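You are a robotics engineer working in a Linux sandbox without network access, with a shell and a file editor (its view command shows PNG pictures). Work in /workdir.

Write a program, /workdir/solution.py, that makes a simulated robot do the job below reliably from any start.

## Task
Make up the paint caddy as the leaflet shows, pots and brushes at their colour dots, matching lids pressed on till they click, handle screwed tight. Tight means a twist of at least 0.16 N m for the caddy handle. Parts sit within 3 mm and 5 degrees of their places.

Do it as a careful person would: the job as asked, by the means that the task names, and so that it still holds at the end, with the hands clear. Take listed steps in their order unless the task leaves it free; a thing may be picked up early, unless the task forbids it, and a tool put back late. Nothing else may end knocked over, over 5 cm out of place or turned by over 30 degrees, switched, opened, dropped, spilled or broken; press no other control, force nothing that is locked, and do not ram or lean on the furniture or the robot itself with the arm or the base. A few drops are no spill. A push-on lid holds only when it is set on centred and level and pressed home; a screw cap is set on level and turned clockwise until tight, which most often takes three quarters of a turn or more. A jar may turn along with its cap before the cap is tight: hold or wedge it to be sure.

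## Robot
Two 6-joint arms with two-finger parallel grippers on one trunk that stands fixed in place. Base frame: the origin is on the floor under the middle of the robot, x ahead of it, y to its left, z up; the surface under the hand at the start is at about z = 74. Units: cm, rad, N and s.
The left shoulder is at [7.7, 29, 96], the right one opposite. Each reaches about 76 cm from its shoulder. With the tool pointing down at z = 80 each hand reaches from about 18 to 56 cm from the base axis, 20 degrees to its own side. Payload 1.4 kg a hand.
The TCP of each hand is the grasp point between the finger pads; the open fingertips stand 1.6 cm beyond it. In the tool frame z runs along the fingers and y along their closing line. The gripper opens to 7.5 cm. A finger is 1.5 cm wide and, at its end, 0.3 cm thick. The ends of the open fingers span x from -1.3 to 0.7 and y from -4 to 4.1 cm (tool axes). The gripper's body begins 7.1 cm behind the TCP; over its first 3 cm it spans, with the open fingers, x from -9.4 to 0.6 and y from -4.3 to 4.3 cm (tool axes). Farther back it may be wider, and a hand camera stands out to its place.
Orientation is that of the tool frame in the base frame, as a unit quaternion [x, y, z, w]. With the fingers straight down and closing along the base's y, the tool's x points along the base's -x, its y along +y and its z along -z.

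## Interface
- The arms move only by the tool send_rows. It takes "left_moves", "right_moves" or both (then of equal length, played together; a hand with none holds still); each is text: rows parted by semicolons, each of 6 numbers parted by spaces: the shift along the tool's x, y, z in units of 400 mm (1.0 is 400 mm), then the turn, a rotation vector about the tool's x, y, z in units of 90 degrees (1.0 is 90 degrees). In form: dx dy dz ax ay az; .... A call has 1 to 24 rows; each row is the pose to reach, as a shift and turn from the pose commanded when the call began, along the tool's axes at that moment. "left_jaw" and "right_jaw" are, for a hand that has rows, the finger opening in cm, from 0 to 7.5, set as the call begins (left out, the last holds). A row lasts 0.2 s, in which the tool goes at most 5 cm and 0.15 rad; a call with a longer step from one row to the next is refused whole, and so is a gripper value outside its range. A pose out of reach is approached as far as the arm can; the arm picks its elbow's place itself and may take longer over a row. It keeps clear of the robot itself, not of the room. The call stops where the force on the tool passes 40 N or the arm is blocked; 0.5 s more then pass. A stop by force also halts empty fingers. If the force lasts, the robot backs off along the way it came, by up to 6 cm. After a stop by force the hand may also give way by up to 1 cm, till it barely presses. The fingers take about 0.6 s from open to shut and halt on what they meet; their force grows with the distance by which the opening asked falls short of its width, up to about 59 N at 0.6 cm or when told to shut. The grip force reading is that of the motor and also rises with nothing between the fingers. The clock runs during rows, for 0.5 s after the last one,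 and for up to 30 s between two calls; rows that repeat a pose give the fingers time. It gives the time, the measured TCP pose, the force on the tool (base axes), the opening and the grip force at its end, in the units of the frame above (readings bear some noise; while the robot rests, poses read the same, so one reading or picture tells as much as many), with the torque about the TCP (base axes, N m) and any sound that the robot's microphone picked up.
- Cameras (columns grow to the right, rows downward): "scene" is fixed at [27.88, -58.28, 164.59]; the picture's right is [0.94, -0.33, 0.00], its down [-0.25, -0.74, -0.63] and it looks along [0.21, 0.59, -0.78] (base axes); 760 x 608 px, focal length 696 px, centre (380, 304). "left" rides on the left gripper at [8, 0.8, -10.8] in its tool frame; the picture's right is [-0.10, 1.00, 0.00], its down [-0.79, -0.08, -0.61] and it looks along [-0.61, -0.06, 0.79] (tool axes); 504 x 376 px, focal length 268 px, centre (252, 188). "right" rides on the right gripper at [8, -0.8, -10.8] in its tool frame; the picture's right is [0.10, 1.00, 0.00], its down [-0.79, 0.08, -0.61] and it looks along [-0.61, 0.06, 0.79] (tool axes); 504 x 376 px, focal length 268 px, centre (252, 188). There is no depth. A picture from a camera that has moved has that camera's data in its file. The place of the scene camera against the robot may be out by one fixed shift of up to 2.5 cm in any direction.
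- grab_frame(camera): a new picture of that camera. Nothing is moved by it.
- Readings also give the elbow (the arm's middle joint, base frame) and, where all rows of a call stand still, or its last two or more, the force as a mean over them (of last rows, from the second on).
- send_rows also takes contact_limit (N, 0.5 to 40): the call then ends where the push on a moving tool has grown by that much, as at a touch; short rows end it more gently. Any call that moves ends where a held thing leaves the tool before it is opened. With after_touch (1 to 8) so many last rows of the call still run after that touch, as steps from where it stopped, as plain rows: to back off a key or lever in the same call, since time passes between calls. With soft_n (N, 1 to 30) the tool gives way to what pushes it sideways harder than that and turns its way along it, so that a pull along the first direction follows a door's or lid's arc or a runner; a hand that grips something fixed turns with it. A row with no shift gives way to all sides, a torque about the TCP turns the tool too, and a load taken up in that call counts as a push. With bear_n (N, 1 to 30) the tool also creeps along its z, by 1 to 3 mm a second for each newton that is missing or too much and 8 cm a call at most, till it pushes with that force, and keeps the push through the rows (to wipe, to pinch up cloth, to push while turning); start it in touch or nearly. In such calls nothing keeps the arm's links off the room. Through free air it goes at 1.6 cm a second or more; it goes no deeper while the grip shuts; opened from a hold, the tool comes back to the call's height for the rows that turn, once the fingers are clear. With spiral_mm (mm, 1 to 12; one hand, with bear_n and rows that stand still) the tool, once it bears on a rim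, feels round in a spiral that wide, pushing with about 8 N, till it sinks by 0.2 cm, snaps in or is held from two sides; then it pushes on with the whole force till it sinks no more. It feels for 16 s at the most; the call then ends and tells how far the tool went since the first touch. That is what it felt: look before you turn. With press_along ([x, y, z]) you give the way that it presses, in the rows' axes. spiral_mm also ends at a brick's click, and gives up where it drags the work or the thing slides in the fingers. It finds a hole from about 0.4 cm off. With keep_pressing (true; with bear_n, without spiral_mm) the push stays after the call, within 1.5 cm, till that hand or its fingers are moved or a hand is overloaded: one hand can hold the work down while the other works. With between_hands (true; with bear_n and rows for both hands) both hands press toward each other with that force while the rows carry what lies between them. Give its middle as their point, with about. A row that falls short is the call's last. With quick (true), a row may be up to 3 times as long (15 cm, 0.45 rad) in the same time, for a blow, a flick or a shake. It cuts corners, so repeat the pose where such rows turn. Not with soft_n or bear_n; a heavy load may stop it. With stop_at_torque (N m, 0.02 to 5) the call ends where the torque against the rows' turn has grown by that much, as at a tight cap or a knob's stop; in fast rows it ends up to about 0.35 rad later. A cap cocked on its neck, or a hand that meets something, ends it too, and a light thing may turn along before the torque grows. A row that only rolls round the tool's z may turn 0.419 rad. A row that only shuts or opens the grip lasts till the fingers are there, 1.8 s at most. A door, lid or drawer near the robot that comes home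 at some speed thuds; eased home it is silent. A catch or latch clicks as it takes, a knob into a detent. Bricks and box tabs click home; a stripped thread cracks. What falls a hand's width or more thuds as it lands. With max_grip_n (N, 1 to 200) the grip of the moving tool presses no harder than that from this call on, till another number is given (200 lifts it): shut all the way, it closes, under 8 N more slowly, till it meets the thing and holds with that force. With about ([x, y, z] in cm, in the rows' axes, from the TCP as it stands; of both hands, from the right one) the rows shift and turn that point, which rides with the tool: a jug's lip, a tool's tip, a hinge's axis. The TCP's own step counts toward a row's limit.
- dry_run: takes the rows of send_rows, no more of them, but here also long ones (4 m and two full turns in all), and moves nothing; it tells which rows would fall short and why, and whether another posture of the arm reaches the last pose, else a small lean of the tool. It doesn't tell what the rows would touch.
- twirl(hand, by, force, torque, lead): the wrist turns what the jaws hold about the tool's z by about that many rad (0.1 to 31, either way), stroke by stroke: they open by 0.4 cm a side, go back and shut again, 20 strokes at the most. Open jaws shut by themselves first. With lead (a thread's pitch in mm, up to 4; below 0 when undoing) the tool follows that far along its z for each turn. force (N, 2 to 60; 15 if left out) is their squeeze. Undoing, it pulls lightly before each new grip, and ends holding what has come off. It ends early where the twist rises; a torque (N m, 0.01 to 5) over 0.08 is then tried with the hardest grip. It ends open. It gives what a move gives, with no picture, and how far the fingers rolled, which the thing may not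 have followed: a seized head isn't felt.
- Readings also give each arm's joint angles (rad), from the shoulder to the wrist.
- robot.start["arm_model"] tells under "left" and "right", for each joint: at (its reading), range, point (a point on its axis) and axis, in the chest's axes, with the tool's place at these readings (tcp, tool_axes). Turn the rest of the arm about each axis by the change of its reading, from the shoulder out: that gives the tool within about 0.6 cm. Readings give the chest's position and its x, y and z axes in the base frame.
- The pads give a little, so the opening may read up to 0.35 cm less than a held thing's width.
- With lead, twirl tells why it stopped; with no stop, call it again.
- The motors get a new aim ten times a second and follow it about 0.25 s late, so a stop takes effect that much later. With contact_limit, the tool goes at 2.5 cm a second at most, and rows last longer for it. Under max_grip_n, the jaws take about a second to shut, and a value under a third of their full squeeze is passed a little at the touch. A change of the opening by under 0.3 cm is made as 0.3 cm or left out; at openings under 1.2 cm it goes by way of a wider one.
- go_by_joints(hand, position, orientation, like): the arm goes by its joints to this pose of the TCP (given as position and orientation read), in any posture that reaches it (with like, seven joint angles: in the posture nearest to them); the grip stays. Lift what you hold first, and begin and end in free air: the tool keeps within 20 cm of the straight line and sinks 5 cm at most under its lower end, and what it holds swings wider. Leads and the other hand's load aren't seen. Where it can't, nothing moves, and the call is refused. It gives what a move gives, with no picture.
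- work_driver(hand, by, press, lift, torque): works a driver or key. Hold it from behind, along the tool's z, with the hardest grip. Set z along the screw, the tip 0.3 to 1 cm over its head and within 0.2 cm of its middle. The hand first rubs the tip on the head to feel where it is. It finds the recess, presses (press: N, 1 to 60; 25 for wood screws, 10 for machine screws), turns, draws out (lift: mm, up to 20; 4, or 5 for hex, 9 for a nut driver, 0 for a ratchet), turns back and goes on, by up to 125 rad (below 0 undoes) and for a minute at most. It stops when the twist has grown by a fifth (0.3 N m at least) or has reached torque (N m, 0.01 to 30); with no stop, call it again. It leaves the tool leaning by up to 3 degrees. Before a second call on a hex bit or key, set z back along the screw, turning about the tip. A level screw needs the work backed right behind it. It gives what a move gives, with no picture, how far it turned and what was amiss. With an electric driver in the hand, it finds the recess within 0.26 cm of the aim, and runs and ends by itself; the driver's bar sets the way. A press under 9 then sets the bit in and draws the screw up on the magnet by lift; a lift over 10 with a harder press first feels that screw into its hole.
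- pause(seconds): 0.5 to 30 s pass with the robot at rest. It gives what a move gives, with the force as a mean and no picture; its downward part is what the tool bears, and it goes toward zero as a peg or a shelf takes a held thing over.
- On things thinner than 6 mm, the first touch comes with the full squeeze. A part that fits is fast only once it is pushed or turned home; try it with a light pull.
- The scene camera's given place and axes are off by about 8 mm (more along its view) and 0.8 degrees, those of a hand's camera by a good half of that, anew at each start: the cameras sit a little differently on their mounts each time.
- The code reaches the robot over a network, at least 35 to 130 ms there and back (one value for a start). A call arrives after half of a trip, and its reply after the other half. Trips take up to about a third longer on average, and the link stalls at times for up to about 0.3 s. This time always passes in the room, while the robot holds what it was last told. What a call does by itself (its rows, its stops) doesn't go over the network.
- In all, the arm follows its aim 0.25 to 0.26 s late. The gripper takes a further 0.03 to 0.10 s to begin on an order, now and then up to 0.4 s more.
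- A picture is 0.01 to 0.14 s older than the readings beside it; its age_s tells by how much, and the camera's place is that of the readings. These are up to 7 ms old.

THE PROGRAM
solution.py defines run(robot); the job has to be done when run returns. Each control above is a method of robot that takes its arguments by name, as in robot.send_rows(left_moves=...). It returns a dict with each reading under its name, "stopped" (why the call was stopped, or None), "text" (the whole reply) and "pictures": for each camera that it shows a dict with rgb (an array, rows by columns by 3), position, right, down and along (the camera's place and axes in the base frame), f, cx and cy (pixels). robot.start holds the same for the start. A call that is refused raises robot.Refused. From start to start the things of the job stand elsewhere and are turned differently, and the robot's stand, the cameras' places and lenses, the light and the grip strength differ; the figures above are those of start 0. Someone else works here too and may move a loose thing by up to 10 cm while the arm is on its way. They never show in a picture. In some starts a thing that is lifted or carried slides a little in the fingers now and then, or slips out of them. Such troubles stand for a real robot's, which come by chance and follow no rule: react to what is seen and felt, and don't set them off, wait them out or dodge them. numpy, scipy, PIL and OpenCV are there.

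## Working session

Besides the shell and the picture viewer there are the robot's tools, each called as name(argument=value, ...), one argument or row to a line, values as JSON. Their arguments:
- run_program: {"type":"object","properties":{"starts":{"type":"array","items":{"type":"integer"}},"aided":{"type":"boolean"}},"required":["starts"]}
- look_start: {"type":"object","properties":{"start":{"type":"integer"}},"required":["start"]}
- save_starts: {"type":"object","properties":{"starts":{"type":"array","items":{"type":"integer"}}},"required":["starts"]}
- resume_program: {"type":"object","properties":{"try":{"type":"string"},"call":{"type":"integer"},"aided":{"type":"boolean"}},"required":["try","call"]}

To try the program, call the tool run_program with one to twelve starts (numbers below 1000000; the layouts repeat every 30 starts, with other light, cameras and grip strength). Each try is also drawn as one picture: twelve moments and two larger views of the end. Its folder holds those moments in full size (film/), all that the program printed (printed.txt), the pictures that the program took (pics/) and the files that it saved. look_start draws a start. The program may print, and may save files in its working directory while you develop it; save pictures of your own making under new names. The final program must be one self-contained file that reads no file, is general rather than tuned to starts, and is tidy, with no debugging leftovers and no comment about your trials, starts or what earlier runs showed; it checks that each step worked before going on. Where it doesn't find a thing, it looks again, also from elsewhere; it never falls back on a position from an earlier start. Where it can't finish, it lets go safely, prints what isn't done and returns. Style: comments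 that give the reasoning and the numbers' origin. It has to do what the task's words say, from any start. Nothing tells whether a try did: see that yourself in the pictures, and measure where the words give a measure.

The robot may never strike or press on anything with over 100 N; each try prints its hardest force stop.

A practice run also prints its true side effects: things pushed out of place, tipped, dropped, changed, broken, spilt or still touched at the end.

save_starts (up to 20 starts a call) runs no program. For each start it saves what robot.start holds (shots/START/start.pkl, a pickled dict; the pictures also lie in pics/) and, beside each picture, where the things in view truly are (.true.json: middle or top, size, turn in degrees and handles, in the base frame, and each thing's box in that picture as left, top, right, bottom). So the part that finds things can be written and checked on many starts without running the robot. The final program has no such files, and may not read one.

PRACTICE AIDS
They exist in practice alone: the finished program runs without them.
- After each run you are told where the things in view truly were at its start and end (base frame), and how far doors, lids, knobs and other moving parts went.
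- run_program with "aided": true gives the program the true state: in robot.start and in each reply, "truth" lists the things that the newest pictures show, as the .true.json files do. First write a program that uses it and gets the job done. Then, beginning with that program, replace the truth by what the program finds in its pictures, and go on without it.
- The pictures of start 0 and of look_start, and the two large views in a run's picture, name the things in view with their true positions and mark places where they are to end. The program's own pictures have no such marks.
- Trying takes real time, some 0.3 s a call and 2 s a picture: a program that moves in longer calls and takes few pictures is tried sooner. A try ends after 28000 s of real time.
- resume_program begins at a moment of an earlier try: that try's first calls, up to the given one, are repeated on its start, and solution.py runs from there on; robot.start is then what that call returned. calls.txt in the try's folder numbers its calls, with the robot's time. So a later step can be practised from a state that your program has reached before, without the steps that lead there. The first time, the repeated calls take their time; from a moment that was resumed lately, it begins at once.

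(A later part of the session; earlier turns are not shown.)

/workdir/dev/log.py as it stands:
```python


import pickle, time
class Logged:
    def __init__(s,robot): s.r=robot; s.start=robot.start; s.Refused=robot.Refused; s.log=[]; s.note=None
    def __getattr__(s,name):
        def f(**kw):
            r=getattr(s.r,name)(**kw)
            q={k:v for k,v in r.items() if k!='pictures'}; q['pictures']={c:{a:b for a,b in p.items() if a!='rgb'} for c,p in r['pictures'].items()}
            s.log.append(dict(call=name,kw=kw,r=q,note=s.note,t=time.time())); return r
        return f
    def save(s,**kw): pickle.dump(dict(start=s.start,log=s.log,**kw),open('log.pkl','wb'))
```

run_program(
  starts=[200,201,202,203,204,205,206,207,208,209],
)

```text
start 200: the program ran to its end; ended at 1730 s after 991 calls; force stops 0; side effects: none; picture: runs/030_start200/film.png
truly, at the start (base frame, cm): white paint pot middle [53.4, 35.8, 77.0], turned 101.0 degrees; yellow paint pot middle [44.1, 27.1, 77.0], turned -33.0 degrees; red paint pot middle [39.4, 48.0, 75.8], turned -94.0 degrees; blue paint pot middle [54.7, 30.0, 77.0], turned -90.0 degrees; green paint pot middle [30.7, 21.9, 76.1], turned -122.0 degrees; black paint pot middle [57.0, 56.7, 75.8], turned -4.0 degrees; orange paintbrush middle [61.2, -16.0, 83.3], turned -90.0 degrees; purple paintbrush middle [61.2, -12.0, 83.3], turned -90.0 degrees; teal paintbrush middle [61.2, -20.0, 83.3], turned -90.0 degrees; rinse beaker middle [70.0, -27.8, 78.2], turned 49.0 degrees; white pot lid middle [47.6, -16.2, 75.4], turned 177.0 degrees; yellow pot lid middle [55.4, -10.5, 75.4], turned -159.0 degrees; red pot lid middle [28.2, -15.9, 74.5], turned -14.0 degrees; blue pot lid middle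 [51.9, -29.3, 75.4], turned -70.0 degrees; green pot lid middle [31.3, -6.1, 74.5], turned -171.0 degrees; black pot lid middle [54.2, -20.0, 75.4], turned -90.0 degrees
truly, at the end (base frame, cm): white paint pot middle [59.0, 19.8, 78.4], turned 79.0 degrees; yellow paint pot middle [59.0, 13.3, 78.4], turned -54.0 degrees; red paint pot middle [59.0, 6.9, 78.4], turned -71.0 degrees; blue paint pot middle [50.6, 19.9, 78.4], turned -102.0 degrees; green paint pot middle [50.6, 13.3, 78.4], turned -102.0 degrees; black paint pot middle [50.6, 7.1, 78.4], turned -130.0 degrees; orange paintbrush middle [60.0, 2.4, 84.0], turned -54.0 degrees; purple paintbrush middle [60.0, -0.4, 84.0], turned -43.0 degrees; teal paintbrush middle [60.0, -3.2, 84.0], turned -27.0 degrees; rinse beaker middle [51.1, -0.7, 79.6], turned 89.0 degrees; white pot lid middle [59.0, 19.8, 80.5], turned -145.0 degrees; yellow pot lid middle [59.0, 13.3, 80.5], turned -161.0 degrees; red pot lid middle [59.0, 6.9, 80.5], turned 32.0 degrees; blue pot lid middle [50.6, 19.9, 80.5], turned -25.0 degrees; green pot lid middle [50.6, 13.3, 80.5], turned -140.0 degrees; black pot lid middle [50.6, 7.1, 80.5], turned -62.0 degrees
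the caddy is not seen where it was
the black pot did not go into its well
the black pot did not go into its well
the black pot did not go into its well
the black pot is the other way up than it seemed
The caddy is made up.

start 201: the program ran to its end; ended at 1345 s after 791 calls; force stops 0; side effects: none; picture: runs/030_start201/film.png
truly, at the start (base frame, cm): white paint pot middle [51.8, 35.1, 77.0], turned 85.0 degrees; yellow paint pot middle [38.5, 21.4, 76.1], turned 20.0 degrees; blue paint pot middle [54.7, 30.0, 77.0], turned -90.0 degrees; green paint pot middle [35.1, 33.0, 76.1], turned 153.0 degrees; black paint pot middle [50.2, 45.0, 77.0], turned -138.0 degrees; orange paintbrush middle [61.2, -16.0, 83.3], turned -90.0 degrees; purple paintbrush middle [61.2, -12.0, 83.3], turned -90.0 degrees; teal paintbrush middle [61.2, -20.0, 83.3], turned -90.0 degrees; rinse beaker middle [71.7, -24.4, 78.2], turned -39.0 degrees; white pot lid middle [46.7, -20.0, 75.4], turned -90.0 degrees; yellow pot lid middle [54.2, -12.0, 75.4], turned -90.0 degrees; red pot lid middle [32.9, -16.2, 74.5], turned -152.0 degrees; blue pot lid middle [55.9, -31.5, 75.4], turned 83.0 degrees; green pot lid middle [38.7, -8.4, 74.5], turned -128.0 degrees; black pot lid middle [54.2, -20.0, 75.4], turned -90.0 degrees; caddy handle middle [61.3, 39.5, 76.2], turned -129.0 degrees
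truly, at the end (base frame, cm): white paint pot middle [58.9, 19.8, 78.4], turned 95.0 degrees; yellow paint pot middle [59.0, 13.4, 78.4], turned 13.0 degrees; red paint pot middle [58.9, 7.0, 78.4], turned 77.0 degrees; blue paint pot middle [50.5, 19.9, 78.4], turned -100.0 degrees; green paint pot middle [50.6, 13.5, 78.4], turned 124.0 degrees; black paint pot middle [50.6, 7.1, 78.4], turned 169.0 degrees; orange paintbrush middle [60.0, 2.4, 84.0], turned -50.0 degrees; purple paintbrush middle [60.0, -0.3, 84.0], turned -43.0 degrees; teal paintbrush middle [60.0, -3.2, 84.0], turned -21.0 degrees; rinse beaker middle [51.2, -0.6, 79.6], turned -23.0 degrees; white pot lid middle [58.9, 19.8, 80.5], turned -52.0 degrees; yellow pot lid middle [59.0, 13.4, 80.5], turned -73.0 degrees; red pot lid middle [58.9, 7.0, 80.5], turned -119.0 degrees; blue pot lid middle [50.5, 19.9, 80.5], turned 138.0 degrees; green pot lid middle [50.6, 13.5, 80.5], turned -97.0 degrees; black pot lid middle [50.6, 7.1, 80.5], turned -62.0 degrees
the fingers shut to 0.0 cm, not on the yellow lid
The caddy is made up.

start 202: the program ran to its end; ended at 1535 s after 849 calls; force stops 0; side effects: none; picture: runs/030_start202/film.png
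truly, at the start (base frame, cm): white paint pot middle [55.0, 30.3, 77.0], turned -5.0 degrees; yellow paint pot middle [47.3, 23.7, 77.0], turned 40.0 degrees; red paint pot middle [42.0, 40.0, 76.5], turned 33.0 degrees; blue paint pot middle [54.7, 25.0, 77.0], turned -90.0 degrees; green paint pot middle [46.7, 33.0, 77.0], turned -90.0 degrees; black paint pot middle [51.2, 40.1, 77.0], turned 89.0 degrees; orange paintbrush middle [61.2, -21.0, 83.3], turned -90.0 degrees; purple paintbrush middle [61.2, -17.0, 83.3], turned -90.0 degrees; teal paintbrush middle [61.2, -25.0, 83.3], turned -90.0 degrees; rinse beaker middle [68.1, -32.3, 78.2], turned 21.0 degrees; white pot lid middle [44.6, -26.6, 75.4], turned 113.0 degrees; yellow pot lid middle [54.2, -17.0, 75.4], turned -90.0 degrees; red pot lid middle [44.8, -36.0, 75.4], turned -101.0 degrees; blue pot lid middle [52.4, -37.7, 75.4], turned -115.0 degrees; green pot lid middle [43.1, -18.7, 75.2], turned -90.0 degrees; black pot lid middle [53.3, -22.8, 75.4], turned -111.0 degrees
truly, at the end (base frame, cm): white paint pot middle [58.9, 14.9, 78.4], turned -74.0 degrees; yellow paint pot middle [59.0, 8.4, 78.4], turned 28.0 degrees; red paint pot middle [59.0, 2.1, 78.4], turned -6.0 degrees; blue paint pot middle [50.6, 14.9, 78.4], turned -102.0 degrees; green paint pot middle [50.6, 8.3, 78.4], turned -125.0 degrees; black paint pot middle [50.5, 2.1, 78.4], turned 45.0 degrees; orange paintbrush middle [60.0, -2.6, 84.0], turned -52.0 degrees; purple paintbrush middle [60.0, -5.4, 84.0], turned -23.0 degrees; teal paintbrush middle [60.0, -8.2, 84.0], turned -13.0 degrees; rinse beaker middle [51.2, -5.6, 79.6], turned 41.0 degrees; white pot lid middle [58.9, 14.9, 80.5], turned 148.0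 degrees; yellow pot lid middle [59.0, 8.4, 80.5], turned -83.0 degrees; red pot lid middle [59.0, 2.1, 80.5], turned -67.0 degrees; blue pot lid middle [50.6, 14.9, 80.5], turned -55.0 degrees; green pot lid middle [50.6, 8.3, 80.5], turned -73.0 degrees; black pot lid middle [50.5, 2.1, 80.5], turned -70.0 degrees
the left arm was stopped: stopped in row 8 (left hand): the held thing left the tool; the commanded pose is now the measured one
the left arm was stopped: stopped in row 8 (left hand): the held thing left the tool; the commanded pose is now the measured one
The caddy is made up.

start 203: the program ran to its end; ended at 1226 s after 734 calls; force stops 0; side effects: none; picture: runs/030_start203/film.png
truly, at the start (base frame, cm): white paint pot middle [54.7, 38.0, 77.0], turned -90.0 degrees; yellow paint pot middle [24.9, 20.9, 76.1], turned 10.0 degrees; red paint pot middle [37.2, 43.5, 76.1], turned 68.0 degrees; blue paint pot middle [48.6, 31.9, 77.0], turned -83.0 degrees; green paint pot middle [46.7, 38.0, 77.0], turned -90.0 degrees; black paint pot middle [55.7, 49.8, 77.0], turned -108.0 degrees; orange paintbrush middle [61.2, -16.0, 83.3], turned -90.0 degrees; purple paintbrush middle [61.2, -12.0, 83.3], turned -90.0 degrees; teal paintbrush middle [61.2, -20.0, 83.3], turned -90.0 degrees; rinse beaker middle [71.0, -22.8, 78.2], turned 18.0 degrees; white pot lid middle [29.4, -16.5, 74.5], turned 37.0 degrees; yellow pot lid middle [54.2, -10.6, 75.4], turned 57.0 degrees; red pot lid middle [46.5, -35.5, 75.3], turned 43.0 degrees; blue pot lid middle [55.4, -35.6, 75.2], turned 153.0 degrees; green pot lid middle [32.3, -7.2, 74.5], turned -153.0 degrees; black pot lid middle [50.9, -18.5, 75.4], turned -93.0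 degrees
truly, at the end (base frame, cm): white paint pot middle [58.9, 19.8, 78.4], turned -103.0 degrees; yellow paint pot middle [58.9, 13.3, 78.4], turned 78.0 degrees; red paint pot middle [59.0, 7.1, 78.4], turned 26.0 degrees; blue paint pot middle [50.5, 19.9, 78.4], turned -103.0 degrees; green paint pot middle [50.5, 13.4, 78.4], turned -123.0 degrees; black paint pot middle [50.6, 7.1, 78.4], turned -156.0 degrees; orange paintbrush middle [60.0, 2.5, 84.0], turned -49.0 degrees; purple paintbrush middle [60.0, -0.4, 84.0], turned -39.0 degrees; teal paintbrush middle [59.9, -3.2, 84.0], turned -31.0 degrees; rinse beaker middle [51.1, -0.6, 79.6], turned 12.0 degrees; white pot lid middle [58.9, 19.8, 80.5], turned 89.0 degrees; yellow pot lid middle [58.9, 13.3, 80.5], turned 63.0 degrees; red pot lid middle [59.0, 7.1, 80.5], turned 157.0 degrees; blue pot lid middle [50.5, 19.9, 80.5], turned -92.0 degrees; green pot lid middle [50.5, 13.4, 80.5], turned -122.0 degrees; black pot lid middle [50.6, 7.1, 80.5], turned -65.0 degrees
The caddy is made up.

start 204: the program ran to its end; ended at 1364 s after 780 calls; force stops 0; side effects: none; picture: runs/030_start204/film.png
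truly, at the start (base frame, cm): white paint pot middle [48.9, 38.3, 77.0], turned -7.0 degrees; yellow paint pot middle [45.7, 26.5, 77.0], turned -101.0 degrees; red paint pot middle [37.9, 42.5, 76.1], turned -17.0 degrees; blue paint pot middle [52.4, 32.0, 77.0], turned -100.0 degrees; green paint pot middle [28.7, 27.9, 76.1], turned 68.0 degrees; black paint pot middle [52.8, 49.4, 77.0], turned -148.0 degrees; orange paintbrush middle [61.2, -16.0, 83.3], turned -90.0 degrees; purple paintbrush middle [61.2, -12.0, 83.3], turned -90.0 degrees; teal paintbrush middle [61.2, -20.0, 83.3], turned -90.0 degrees; rinse beaker middle [68.5, -34.3, 78.2], turned -113.0 degrees; white pot lid middle [46.7, -20.0, 75.4], turned -90.0 degrees; yellow pot lid middle [54.2, -12.0, 75.4], turned -90.0 degrees; red pot lid middle [45.7, -31.9, 75.4], turned -83.0 degrees; blue pot lid middle [52.4, -27.4, 75.4], turned 112.0 degrees; green pot lid middle [38.2, -8.7, 74.5], turned -160.0 degrees; black pot lid middle [54.2, -20.0, 75.4], turned -90.0 degrees
truly, at the end (base frame, cm): white paint pot middle [58.9, 19.8, 78.4], turned -28.0 degrees; yellow paint pot middle [58.9, 13.3, 78.4], turned -104.0 degrees; red paint pot middle [58.8, 7.1, 78.4], turned -64.0 degrees; blue paint pot middle [50.5, 19.9, 78.4], turned -125.0 degrees; green paint pot middle [50.5, 13.4, 78.4], turned 96.0 degrees; black paint pot middle [50.5, 7.1, 78.4], turned 159.0 degrees; orange paintbrush middle [60.0, 2.4, 84.0], turned -51.0 degrees; purple paintbrush middle [59.9, -0.4, 84.0], turned -41.0 degrees; teal paintbrush middle [59.9, -3.2, 84.0], turned -18.0 degrees; rinse beaker middle [51.1, -0.7, 79.6], turned -78.0 degrees; white pot lid middle [58.9, 19.8, 80.5], turned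 -55.0 degrees; yellow pot lid middle [58.9, 13.3, 80.5], turned -69.0 degrees; red pot lid middle [58.8, 7.1, 80.5], turned -35.0 degrees; blue pot lid middle [50.5, 19.9, 80.5], turned 158.0 degrees; green pot lid middle [50.5, 13.4, 80.5], turned -141.0 degrees; black pot lid middle [50.5, 7.1, 80.5], turned -52.0 degrees
The caddy is made up.

start 205: the program ran to its end; ended at 1445 s after 847 calls; force stops 0; side effects: none; picture: runs/030_start205/film.png
truly, at the start (base frame, cm): white paint pot middle [54.7, 43.0, 77.0], turned -90.0 degrees; yellow paint pot middle [46.7, 35.0, 77.0], turned -90.0 degrees; red paint pot middle [27.8, 43.8, 76.1], turned 102.0 degrees; blue paint pot middle [54.7, 35.0, 77.0], turned -90.0 degrees; green paint pot middle [46.7, 43.0, 77.0], turned -90.0 degrees; black paint pot middle [48.6, 56.8, 77.0], turned -180.0 degrees; orange paintbrush middle [61.2, -11.0, 83.3], turned -90.0 degrees; purple paintbrush middle [61.2, -7.0, 83.3], turned -90.0 degrees; teal paintbrush middle [61.2, -15.0, 83.3], turned -90.0 degrees; rinse beaker middle [62.2, -20.5, 78.2], turned 41.0 degrees; white pot lid middle [45.9, -17.8, 75.4], turned -122.0 degrees; yellow pot lid middle [53.4, -7.9, 75.4], turned -145.0 degrees; blue pot lid middle [55.1, -28.5, 75.4], turned -163.0 degrees; green pot lid middle [45.7, -10.3, 75.4], turned 103.0 degrees; black pot lid middle [54.2, -15.0, 75.4], turned -90.0 degrees; caddy handle middle [69.7, 44.8, 76.2], turned 128.0 degrees
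truly, at the end (base frame, cm): white paint pot middle [58.9, 24.8, 78.4], turned -101.0 degrees; yellow paint pot middle [58.9, 18.5, 78.4], turned -116.0 degrees; red paint pot middle [58.9, 12.2, 78.4], turned 11.0 degrees; blue paint pot middle [50.5, 24.8, 78.4], turned -92.0 degrees; green paint pot middle [50.5, 18.3, 78.4], turned -122.0 degrees; black paint pot middle [50.5, 12.1, 78.4], turned 129.0 degrees; orange paintbrush middle [59.9, 7.5, 84.0], turned -54.0 degrees; purple paintbrush middle [60.0, 4.6, 84.0], turned -38.0 degrees; teal paintbrush middle [60.0, 1.8, 84.0], turned -31.0 degrees; rinse beaker middle [51.1, 4.4, 79.6], turned 37.0 degrees; white pot lid middle [58.9, 24.8, 80.5], turned -71.0 degrees; yellow pot lid middle [58.9, 18.5, 80.5], turned -126.0 degrees; red pot lid middle [58.9, 12.2, 80.5], turned 146.0 degrees; blue pot lid middle [50.5, 24.8, 80.5], turned -64.0 degrees; green pot lid middle [50.5, 18.3, 80.5], turned 136.0 degrees; black pot lid middle [50.5, 12.1, 80.5], turned -70.0 degrees
Not in place: purple brush

start 206: the program ran to its end; ended at 1416 s after 802 calls; force stops 0; side effects: none; picture: runs/030_start206/film.png
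truly, at the start (base frame, cm): white paint pot middle [54.7, 38.0, 77.0], turned -90.0 degrees; yellow paint pot middle [35.6, 24.2, 76.1], turned -25.0 degrees; red paint pot middle [38.9, 48.2, 75.8], turned 95.0 degrees; blue paint pot middle [50.5, 29.2, 77.0], turned 60.0 degrees; green paint pot middle [37.5, 35.3, 76.1], turned 82.0 degrees; black paint pot middle [55.9, 50.8, 77.0], turned 68.0 degrees; orange paintbrush middle [61.2, -16.0, 83.3], turned -90.0 degrees; purple paintbrush middle [61.2, -12.0, 83.3], turned -90.0 degrees; teal paintbrush middle [61.2, -20.0, 83.3], turned -90.0 degrees; rinse beaker middle [64.8, -31.0, 78.2], turned -144.0 degrees; white pot lid middle [29.1, -10.5, 74.5], turned -27.0 degrees; yellow pot lid middle [54.7, -9.3, 75.4], turned 99.0 degrees; red pot lid middle [39.3, -30.2, 74.5], turned 166.0 degrees; blue pot lid middle [55.1, -28.7, 75.4], turned -91.0 degrees; green pot lid middle [37.6, -13.5, 74.5], turned 106.0 degrees; black pot lid middle [51.6, -18.5, 75.4], turned 101.0 degrees
truly, at the end (base frame, cm): white paint pot middle [58.9, 19.7, 78.4], turned -101.0 degrees; yellow paint pot middle [58.9, 13.4, 78.4], turned -32.0 degrees; red paint pot middle [59.0, 7.1, 78.4], turned 125.0 degrees; blue paint pot middle [50.5, 19.8, 78.4], turned 53.0 degrees; green paint pot middle [50.5, 13.4, 78.4], turned 52.0 degrees; black paint pot middle [50.6, 7.0, 78.4], turned -34.0 degrees; orange paintbrush middle [60.0, 2.4, 84.0], turned -51.0 degrees; purple paintbrush middle [60.0, -0.4, 84.0], turned -28.0 degrees; teal paintbrush middle [60.0, -3.2, 84.0], turned -22.0 degrees; rinse beaker middle [51.2, -0.7, 79.6], turned -118.0 degrees; white pot lid middle [58.9, 19.7, 80.5], turned 23.0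 degrees; yellow pot lid middle [58.9, 13.4, 80.5], turned 115.0 degrees; red pot lid middle [59.0, 7.1, 80.5], turned -156.0 degrees; blue pot lid middle [50.5, 19.8, 80.5], turned -50.0 degrees; green pot lid middle [50.5, 13.4, 80.5], turned 138.0 degrees; black pot lid middle [50.6, 7.0, 80.5], turned 122.0 degrees
the caddy is not seen where it was
The caddy is made up.

start 207: the program ran to its end; ended at 2682 s after 1644 calls; force stops 0; side effects: none; picture: runs/030_start207/film.png
truly, at the start (base frame, cm): white paint pot middle [52.2, 39.8, 77.0], turned -140.0 degrees; yellow paint pot middle [43.9, 32.8, 77.0], turned 122.0 degrees; blue paint pot middle [52.8, 28.1, 77.0], turned 89.0 degrees; green paint pot middle [34.9, 33.4, 76.1], turned 121.0 degrees; black paint pot middle [53.1, 57.7, 75.8], turned 2.0 degrees; orange paintbrush middle [61.2, -16.0, 83.3], turned -90.0 degrees; purple paintbrush middle [61.2, -12.0, 83.3], turned -90.0 degrees; teal paintbrush middle [61.2, -20.0, 83.3], turned -90.0 degrees; rinse beaker middle [61.1, -25.5, 78.2], turned -178.0 degrees; white pot lid middle [32.2, -18.6, 74.5], turned 140.0 degrees; yellow pot lid middle [54.2, -12.0, 75.4], turned -90.0 degrees; red pot lid middle [42.3, -27.1, 75.1], turned -82.0 degrees; blue pot lid middle [52.4, -31.4, 75.4], turned -64.0 degrees; green pot lid middle [36.3, -10.6, 74.5], turned -126.0 degrees; black pot lid middle [54.2, -20.0, 75.4], turned -90.0 degrees; caddy handle middle [63.8, 41.8, 76.2], turned 46.0 degrees
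truly, at the end (base frame, cm): white paint pot middle [59.0, 19.8, 78.4], turned -168.0 degrees; yellow paint pot middle [59.0, 13.4, 78.4], turned 97.0 degrees; red paint pot middle [59.0, 7.0, 78.4], turned 90.0 degrees; blue paint pot middle [50.6, 19.8, 78.4], turned 78.0 degrees; green paint pot middle [50.6, 13.4, 78.4], turned 96.0 degrees; black paint pot middle [50.6, 7.1, 78.4], turned -11.0 degrees; orange paintbrush middle [60.0, 2.4, 84.0], turned -52.0 degrees; purple paintbrush middle [60.1, -0.4, 84.0], turned -36.0 degrees; teal paintbrush middle [60.1, -3.2, 84.0], turned -30.0 degrees; rinse beaker middle [51.3, -0.6, 79.6], turned 154.0 degrees; white pot lid middle [59.0, 19.8, 80.5], turned -172.0 degrees; yellow pot lid middle [59.0, 13.4, 80.5], turned -78.0 degrees; red pot lid middle [59.0, 7.0, 80.5], turned -23.0 degrees; blue pot lid middle [50.6, 19.8, 80.5], turned -5.0 degrees; green pot lid middle [50.6, 13.4, 80.5], turned -106.0 degrees; black pot lid middle [36.3, 7.3, 74.5], turned -115.0 degrees
the black lid did not click
the black lid did not click
the black lid does not go over the neck of its pot
the black lid does not go over the neck of its pot
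the black lid does not go over the neck of its pot
the black lid does not go over the neck of its pot
the black lid does not go over the neck of its pot
the black lid does not go over the neck of its pot
the black lid does not go over the neck of its pot
the black lid does not go over the neck of its pot
the black lid does not go over the neck of its pot
the black lid does not go over the neck of its pot
the black lid does not go over the neck of its pot
the black lid does not go over the neck of its pot
the black lid does not go over the neck of its pot
the black lid does not go over the neck of its pot
the black lid does not go over the neck of its pot
the black lid does not go over the neck of its pot
the black lid does not go over the neck of its pot
the black lid does not go over the neck of its pot
the black lid does not go over the neck of its pot
the black lid does not go over the neck of its pot
the black lid does not go over the neck of its pot
the black lid does not go over the neck of its pot
the black lid does not go over the neck of its pot
the black lid does not go over the neck of its pot
the black lid does not go over the neck of its pot
the black lid does not go over the neck of its pot
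the black lid does not go over the neck of its pot
the black lid does not go over the neck of its pot
the black lid does not go over the neck of its pot
the black lid does not go over the neck of its pot
the black lid does not go over the neck of its pot
the black lid does not go over the neck of its pot
the black lid does not go over the neck of its pot
Not in place: black lid

start 208: the program ran to its end; ended at 1361 s after 789 calls; force stops 0; side effects: none; picture: runs/030_start208/film.png
truly, at the start (base frame, cm): white paint pot middle [53.6, 32.3, 77.0], turned -175.0 degrees; yellow paint pot middle [44.9, 23.3, 77.0], turned -13.0 degrees; red paint pot middle [45.3, 38.5, 77.0], turned 122.0 degrees; blue paint pot middle [54.7, 25.0, 77.0], turned -90.0 degrees; green paint pot middle [44.2, 29.1, 77.0], turned -11.0 degrees; black paint pot middle [51.3, 46.2, 77.0], turned -96.0 degrees; orange paintbrush middle [61.2, -21.0, 83.3], turned -90.0 degrees; purple paintbrush middle [61.2, -17.0, 83.3], turned -90.0 degrees; teal paintbrush middle [61.2, -25.0, 83.3], turned -90.0 degrees; rinse beaker middle [65.4, -37.9, 78.2], turned 55.0 degrees; white pot lid middle [42.9, -27.2, 75.2], turned 3.0 degrees; yellow pot lid middle [54.2, -17.0, 75.4], turned -90.0 degrees; red pot lid middle [42.1, -34.0, 75.0], turned 52.0 degrees; blue pot lid middle [49.3, -33.1, 75.4], turned -139.0 degrees; green pot lid middle [39.8, -2.9, 74.5], turned 82.0 degrees; black pot lid middle [49.2, -24.0, 75.4], turned -130.0 degrees
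truly, at the end (base frame, cm): white paint pot middle [59.0, 14.8, 78.4], turned 162.0 degrees; yellow paint pot middle [58.9, 8.5, 78.4], turned 13.0 degrees; red paint pot middle [58.9, 2.1, 78.4], turned 80.0 degrees; blue paint pot middle [50.4, 14.7, 78.4], turned -101.0 degrees; green paint pot middle [50.6, 8.4, 78.4], turned -33.0 degrees; black paint pot middle [50.5, 2.1, 78.4], turned -140.0 degrees; orange paintbrush middle [60.0, -2.6, 84.0], turned -53.0 degrees; purple paintbrush middle [60.0, -5.4, 84.0], turned -26.0 degrees; teal paintbrush middle [60.0, -8.2, 84.0], turned -10.0 degrees; rinse beaker middle [51.1, -5.7, 79.6], turned 86.0 degrees; white pot lid middle [59.0, 14.8, 80.5], turned 40.0 degrees; yellow pot lid middle [58.9, 8.5, 80.5], turned -84.0 degrees; red pot lid middle [58.9, 2.1, 80.5], turned 129.0 degrees; blue pot lid middle [50.4, 14.7, 80.5], turned -89.0 degrees; green pot lid middle [50.6, 8.4, 80.5], turned 100.0 degrees; black pot lid middle [50.5, 2.1, 80.5], turned -107.0 degrees
The caddy is made up.

start 209: the program ran to its end; ended at 1411 s after 819 calls; force stops 0; side effects: none; picture: runs/030_start209/film.png
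truly, at the start (base frame, cm): white paint pot middle [55.0, 45.1, 77.0], turned -85.0 degrees; yellow paint pot middle [34.0, 22.4, 76.1], turned 110.0 degrees; red paint pot middle [39.2, 59.3, 75.8], turned 85.0 degrees; blue paint pot middle [54.7, 40.0, 77.0], turned -90.0 degrees; green paint pot middle [44.6, 42.5, 77.0], turned 63.0 degrees; black paint pot middle [51.5, 50.4, 77.0], turned 170.0 degrees; orange paintbrush middle [61.2, -6.0, 83.3], turned -90.0 degrees; purple paintbrush middle [61.2, -2.0, 83.3], turned -90.0 degrees; teal paintbrush middle [61.2, -10.0, 83.3], turned -90.0 degrees; rinse beaker middle [62.0, -16.2, 78.2], turned 74.0 degrees; white pot lid middle [32.5, 0.5, 74.5], turned 19.0 degrees; yellow pot lid middle [52.6, -2.6, 75.4], turned -112.0 degrees; red pot lid middle [30.9, -18.2, 74.5], turned 134.0 degrees; blue pot lid middle [52.4, -18.4, 75.4], turned -54.0 degrees; green pot lid middle [46.7, -2.0, 75.4], turned -90.0 degrees; black pot lid middle [49.2, -9.5, 75.4], turned -32.0 degrees
truly, at the end (base frame, cm): white paint pot middle [59.0, 29.7, 78.4], turned -133.0 degrees; yellow paint pot middle [59.0, 23.4, 78.4], turned 111.0 degrees; red paint pot middle [59.0, 16.9, 78.4], turned 146.0 degrees; blue paint pot middle [50.6, 29.7, 78.4], turned -102.0 degrees; green paint pot middle [50.6, 23.4, 78.4], turned 32.0 degrees; black paint pot middle [50.5, 16.9, 78.4], turned 126.0 degrees; orange paintbrush middle [60.0, 12.3, 84.0], turned -54.0 degrees; purple paintbrush middle [60.0, 9.5, 84.0], turned -41.0 degrees; teal paintbrush middle [60.0, 6.7, 84.0], turned -48.0 degrees; rinse beaker middle [51.1, 9.3, 79.6], turned 59.0 degrees; white pot lid middle [59.0, 29.7, 80.5], turned 65.0 degrees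; yellow pot lid middle [59.0, 23.4, 80.5], turned -91.0 degrees; red pot lid middle [59.0, 16.9, 80.5], turned -172.0 degrees; blue pot lid middle [50.6, 29.7, 80.5], turned -15.0 degrees; green pot lid middle [50.6, 23.4, 80.5], turned -66.0 degrees; black pot lid middle [50.5, 16.9, 80.5], turned -9.0 degrees
the caddy is not seen where it was
The caddy is made up.
```

```bash
cd /workdir/dev; ls; wc -l src/*; cat build.sh; ls /workdir/runs | tail -15
```

```text
a1.py
a2.py
aid.py
armsS.pkl
base.py
build.sh
cal.pkl
calls.py
cams.pkl
cmds.py
crop.py
e1.py
e2.py
e3.py
e4.py
e5.py
e6.py
e7.py
ed.py
env.py
exp1.py
exp2.py
exp3.py
expA.py
expB.py
expC.py
expD.py
expE.py
expF.py
expG.py
expH.py
expI.py
expJ.py
expK.py
feat.pkl
final.py
fits.pkl
fits.txt
fits2.pkl
fitshape.py
head.txt
kin.py
lastT.py
load.py
log.py
mont.py
seg.sh
show.py
src
src_v1
src_v2
sumy.py
sv.py
t1.py
t10.py
t11.py
t12.py
t13.py
t14.py
t15.py
t16.py
t17.py
t18.py
t19.py
t2.py
t20.py
t21.py
t22.py
t23.py
t24.py
t25.py
t26.py
t27.py
t28.py
t29.py
t3.py
t30.py
t31.py
t32.py
t33.py
t34.py
t35.py
t36.py
t37.py
t38.py
t39.py
t4.py
t40.py
t5.py
t50.py
t51.py
t52.py
t53.py
t54.py
t55.py
t56.py
t57.py
t58.py
t59.py
t6.py
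t60.py
t61.py
t62.py
t63.py
t64.py
t65.py
t66.py
t67.py
t68.py
t7.py
t70.pkl
t70.py
t71.py
t72.py
t73.py
t74.py
t75.pkl
t75.py
t76.py
t77.py
t78.py
t79.py
t8.py
t80.pkl
t80.py
t81.pkl
t81.py
t82.py
t83.py
t84.py
t85.py
t86.py
t87.py
t9.py
truths.py
vis0.py
zoom.py
   117 src/10_kin.py
   163 src/20_vision.py
   308 src/30_arm.py
   134 src/40_caddy.py
   119 src/45_things.py
   339 src/47_find.py
   119 src/50_plan.py
   122 src/55_grasp.py
   288 src/70_bench.py
   343 src/80_skills.py
   245 src/85_job.py
  2297 total
#!/bin/sh
cd /workdir/dev; cat src/[1-8]*.py log.py "$@" > ../solution.py; python -m py_compile ../solution.py && wc -l ../solution.py
029_start165
029_start166
029_start167
029_start168
029_start169
030_start200
030_start201
030_start202
030_start203
030_start204
030_start205
030_start206
030_start207
030_start208
030_start209
```

```bash
cd /workdir/runs; cat 030_start207/printed.txt | head -60; echo; cat 030_start200/printed.txt; echo; cat 030_start205/printed.txt
```

```text
the black lid did not click
the black lid did not click
the black lid does not go over the neck of its pot
the black lid does not go over the neck of its pot
the black lid does not go over the neck of its pot
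the black lid does not go over the neck of its pot
the black lid does not go over the neck of its pot
the black lid does not go over the neck of its pot
the black lid does not go over the neck of its pot
the black lid does not go over the neck of its pot
the black lid does not go over the neck of its pot
the black lid does not go over the neck of its pot
the black lid does not go over the neck of its pot
the black lid does not go over the neck of its pot
the black lid does not go over the neck of its pot
the black lid does not go over the neck of its pot
the black lid does not go over the neck of its pot
the black lid does not go over the neck of its pot
the black lid does not go over the neck of its pot
the black lid does not go over the neck of its pot
the black lid does not go over the neck of its pot
the black lid does not go over the neck of its pot
the black lid does not go over the neck of its pot
the black lid does not go over the neck of its pot
the black lid does not go over the neck of its pot
the black lid does not go over the neck of its pot
the black lid does not go over the neck of its pot
the black lid does not go over the neck of its pot
the black lid does not go over the neck of its pot
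the black lid does not go over the neck of its pot
the black lid does not go over the neck of its pot
the black lid does not go over the neck of its pot
the black lid does not go over the neck of its pot
the black lid does not go over the neck of its pot
the black lid does not go over the neck of its pot
Not in place: black lid

the caddy is not seen where it was
the black pot did not go into its well
the black pot did not go into its well
the black pot did not go into its well
the black pot is the other way up than it seemed
The caddy is made up.

Not in place: purple brush
```

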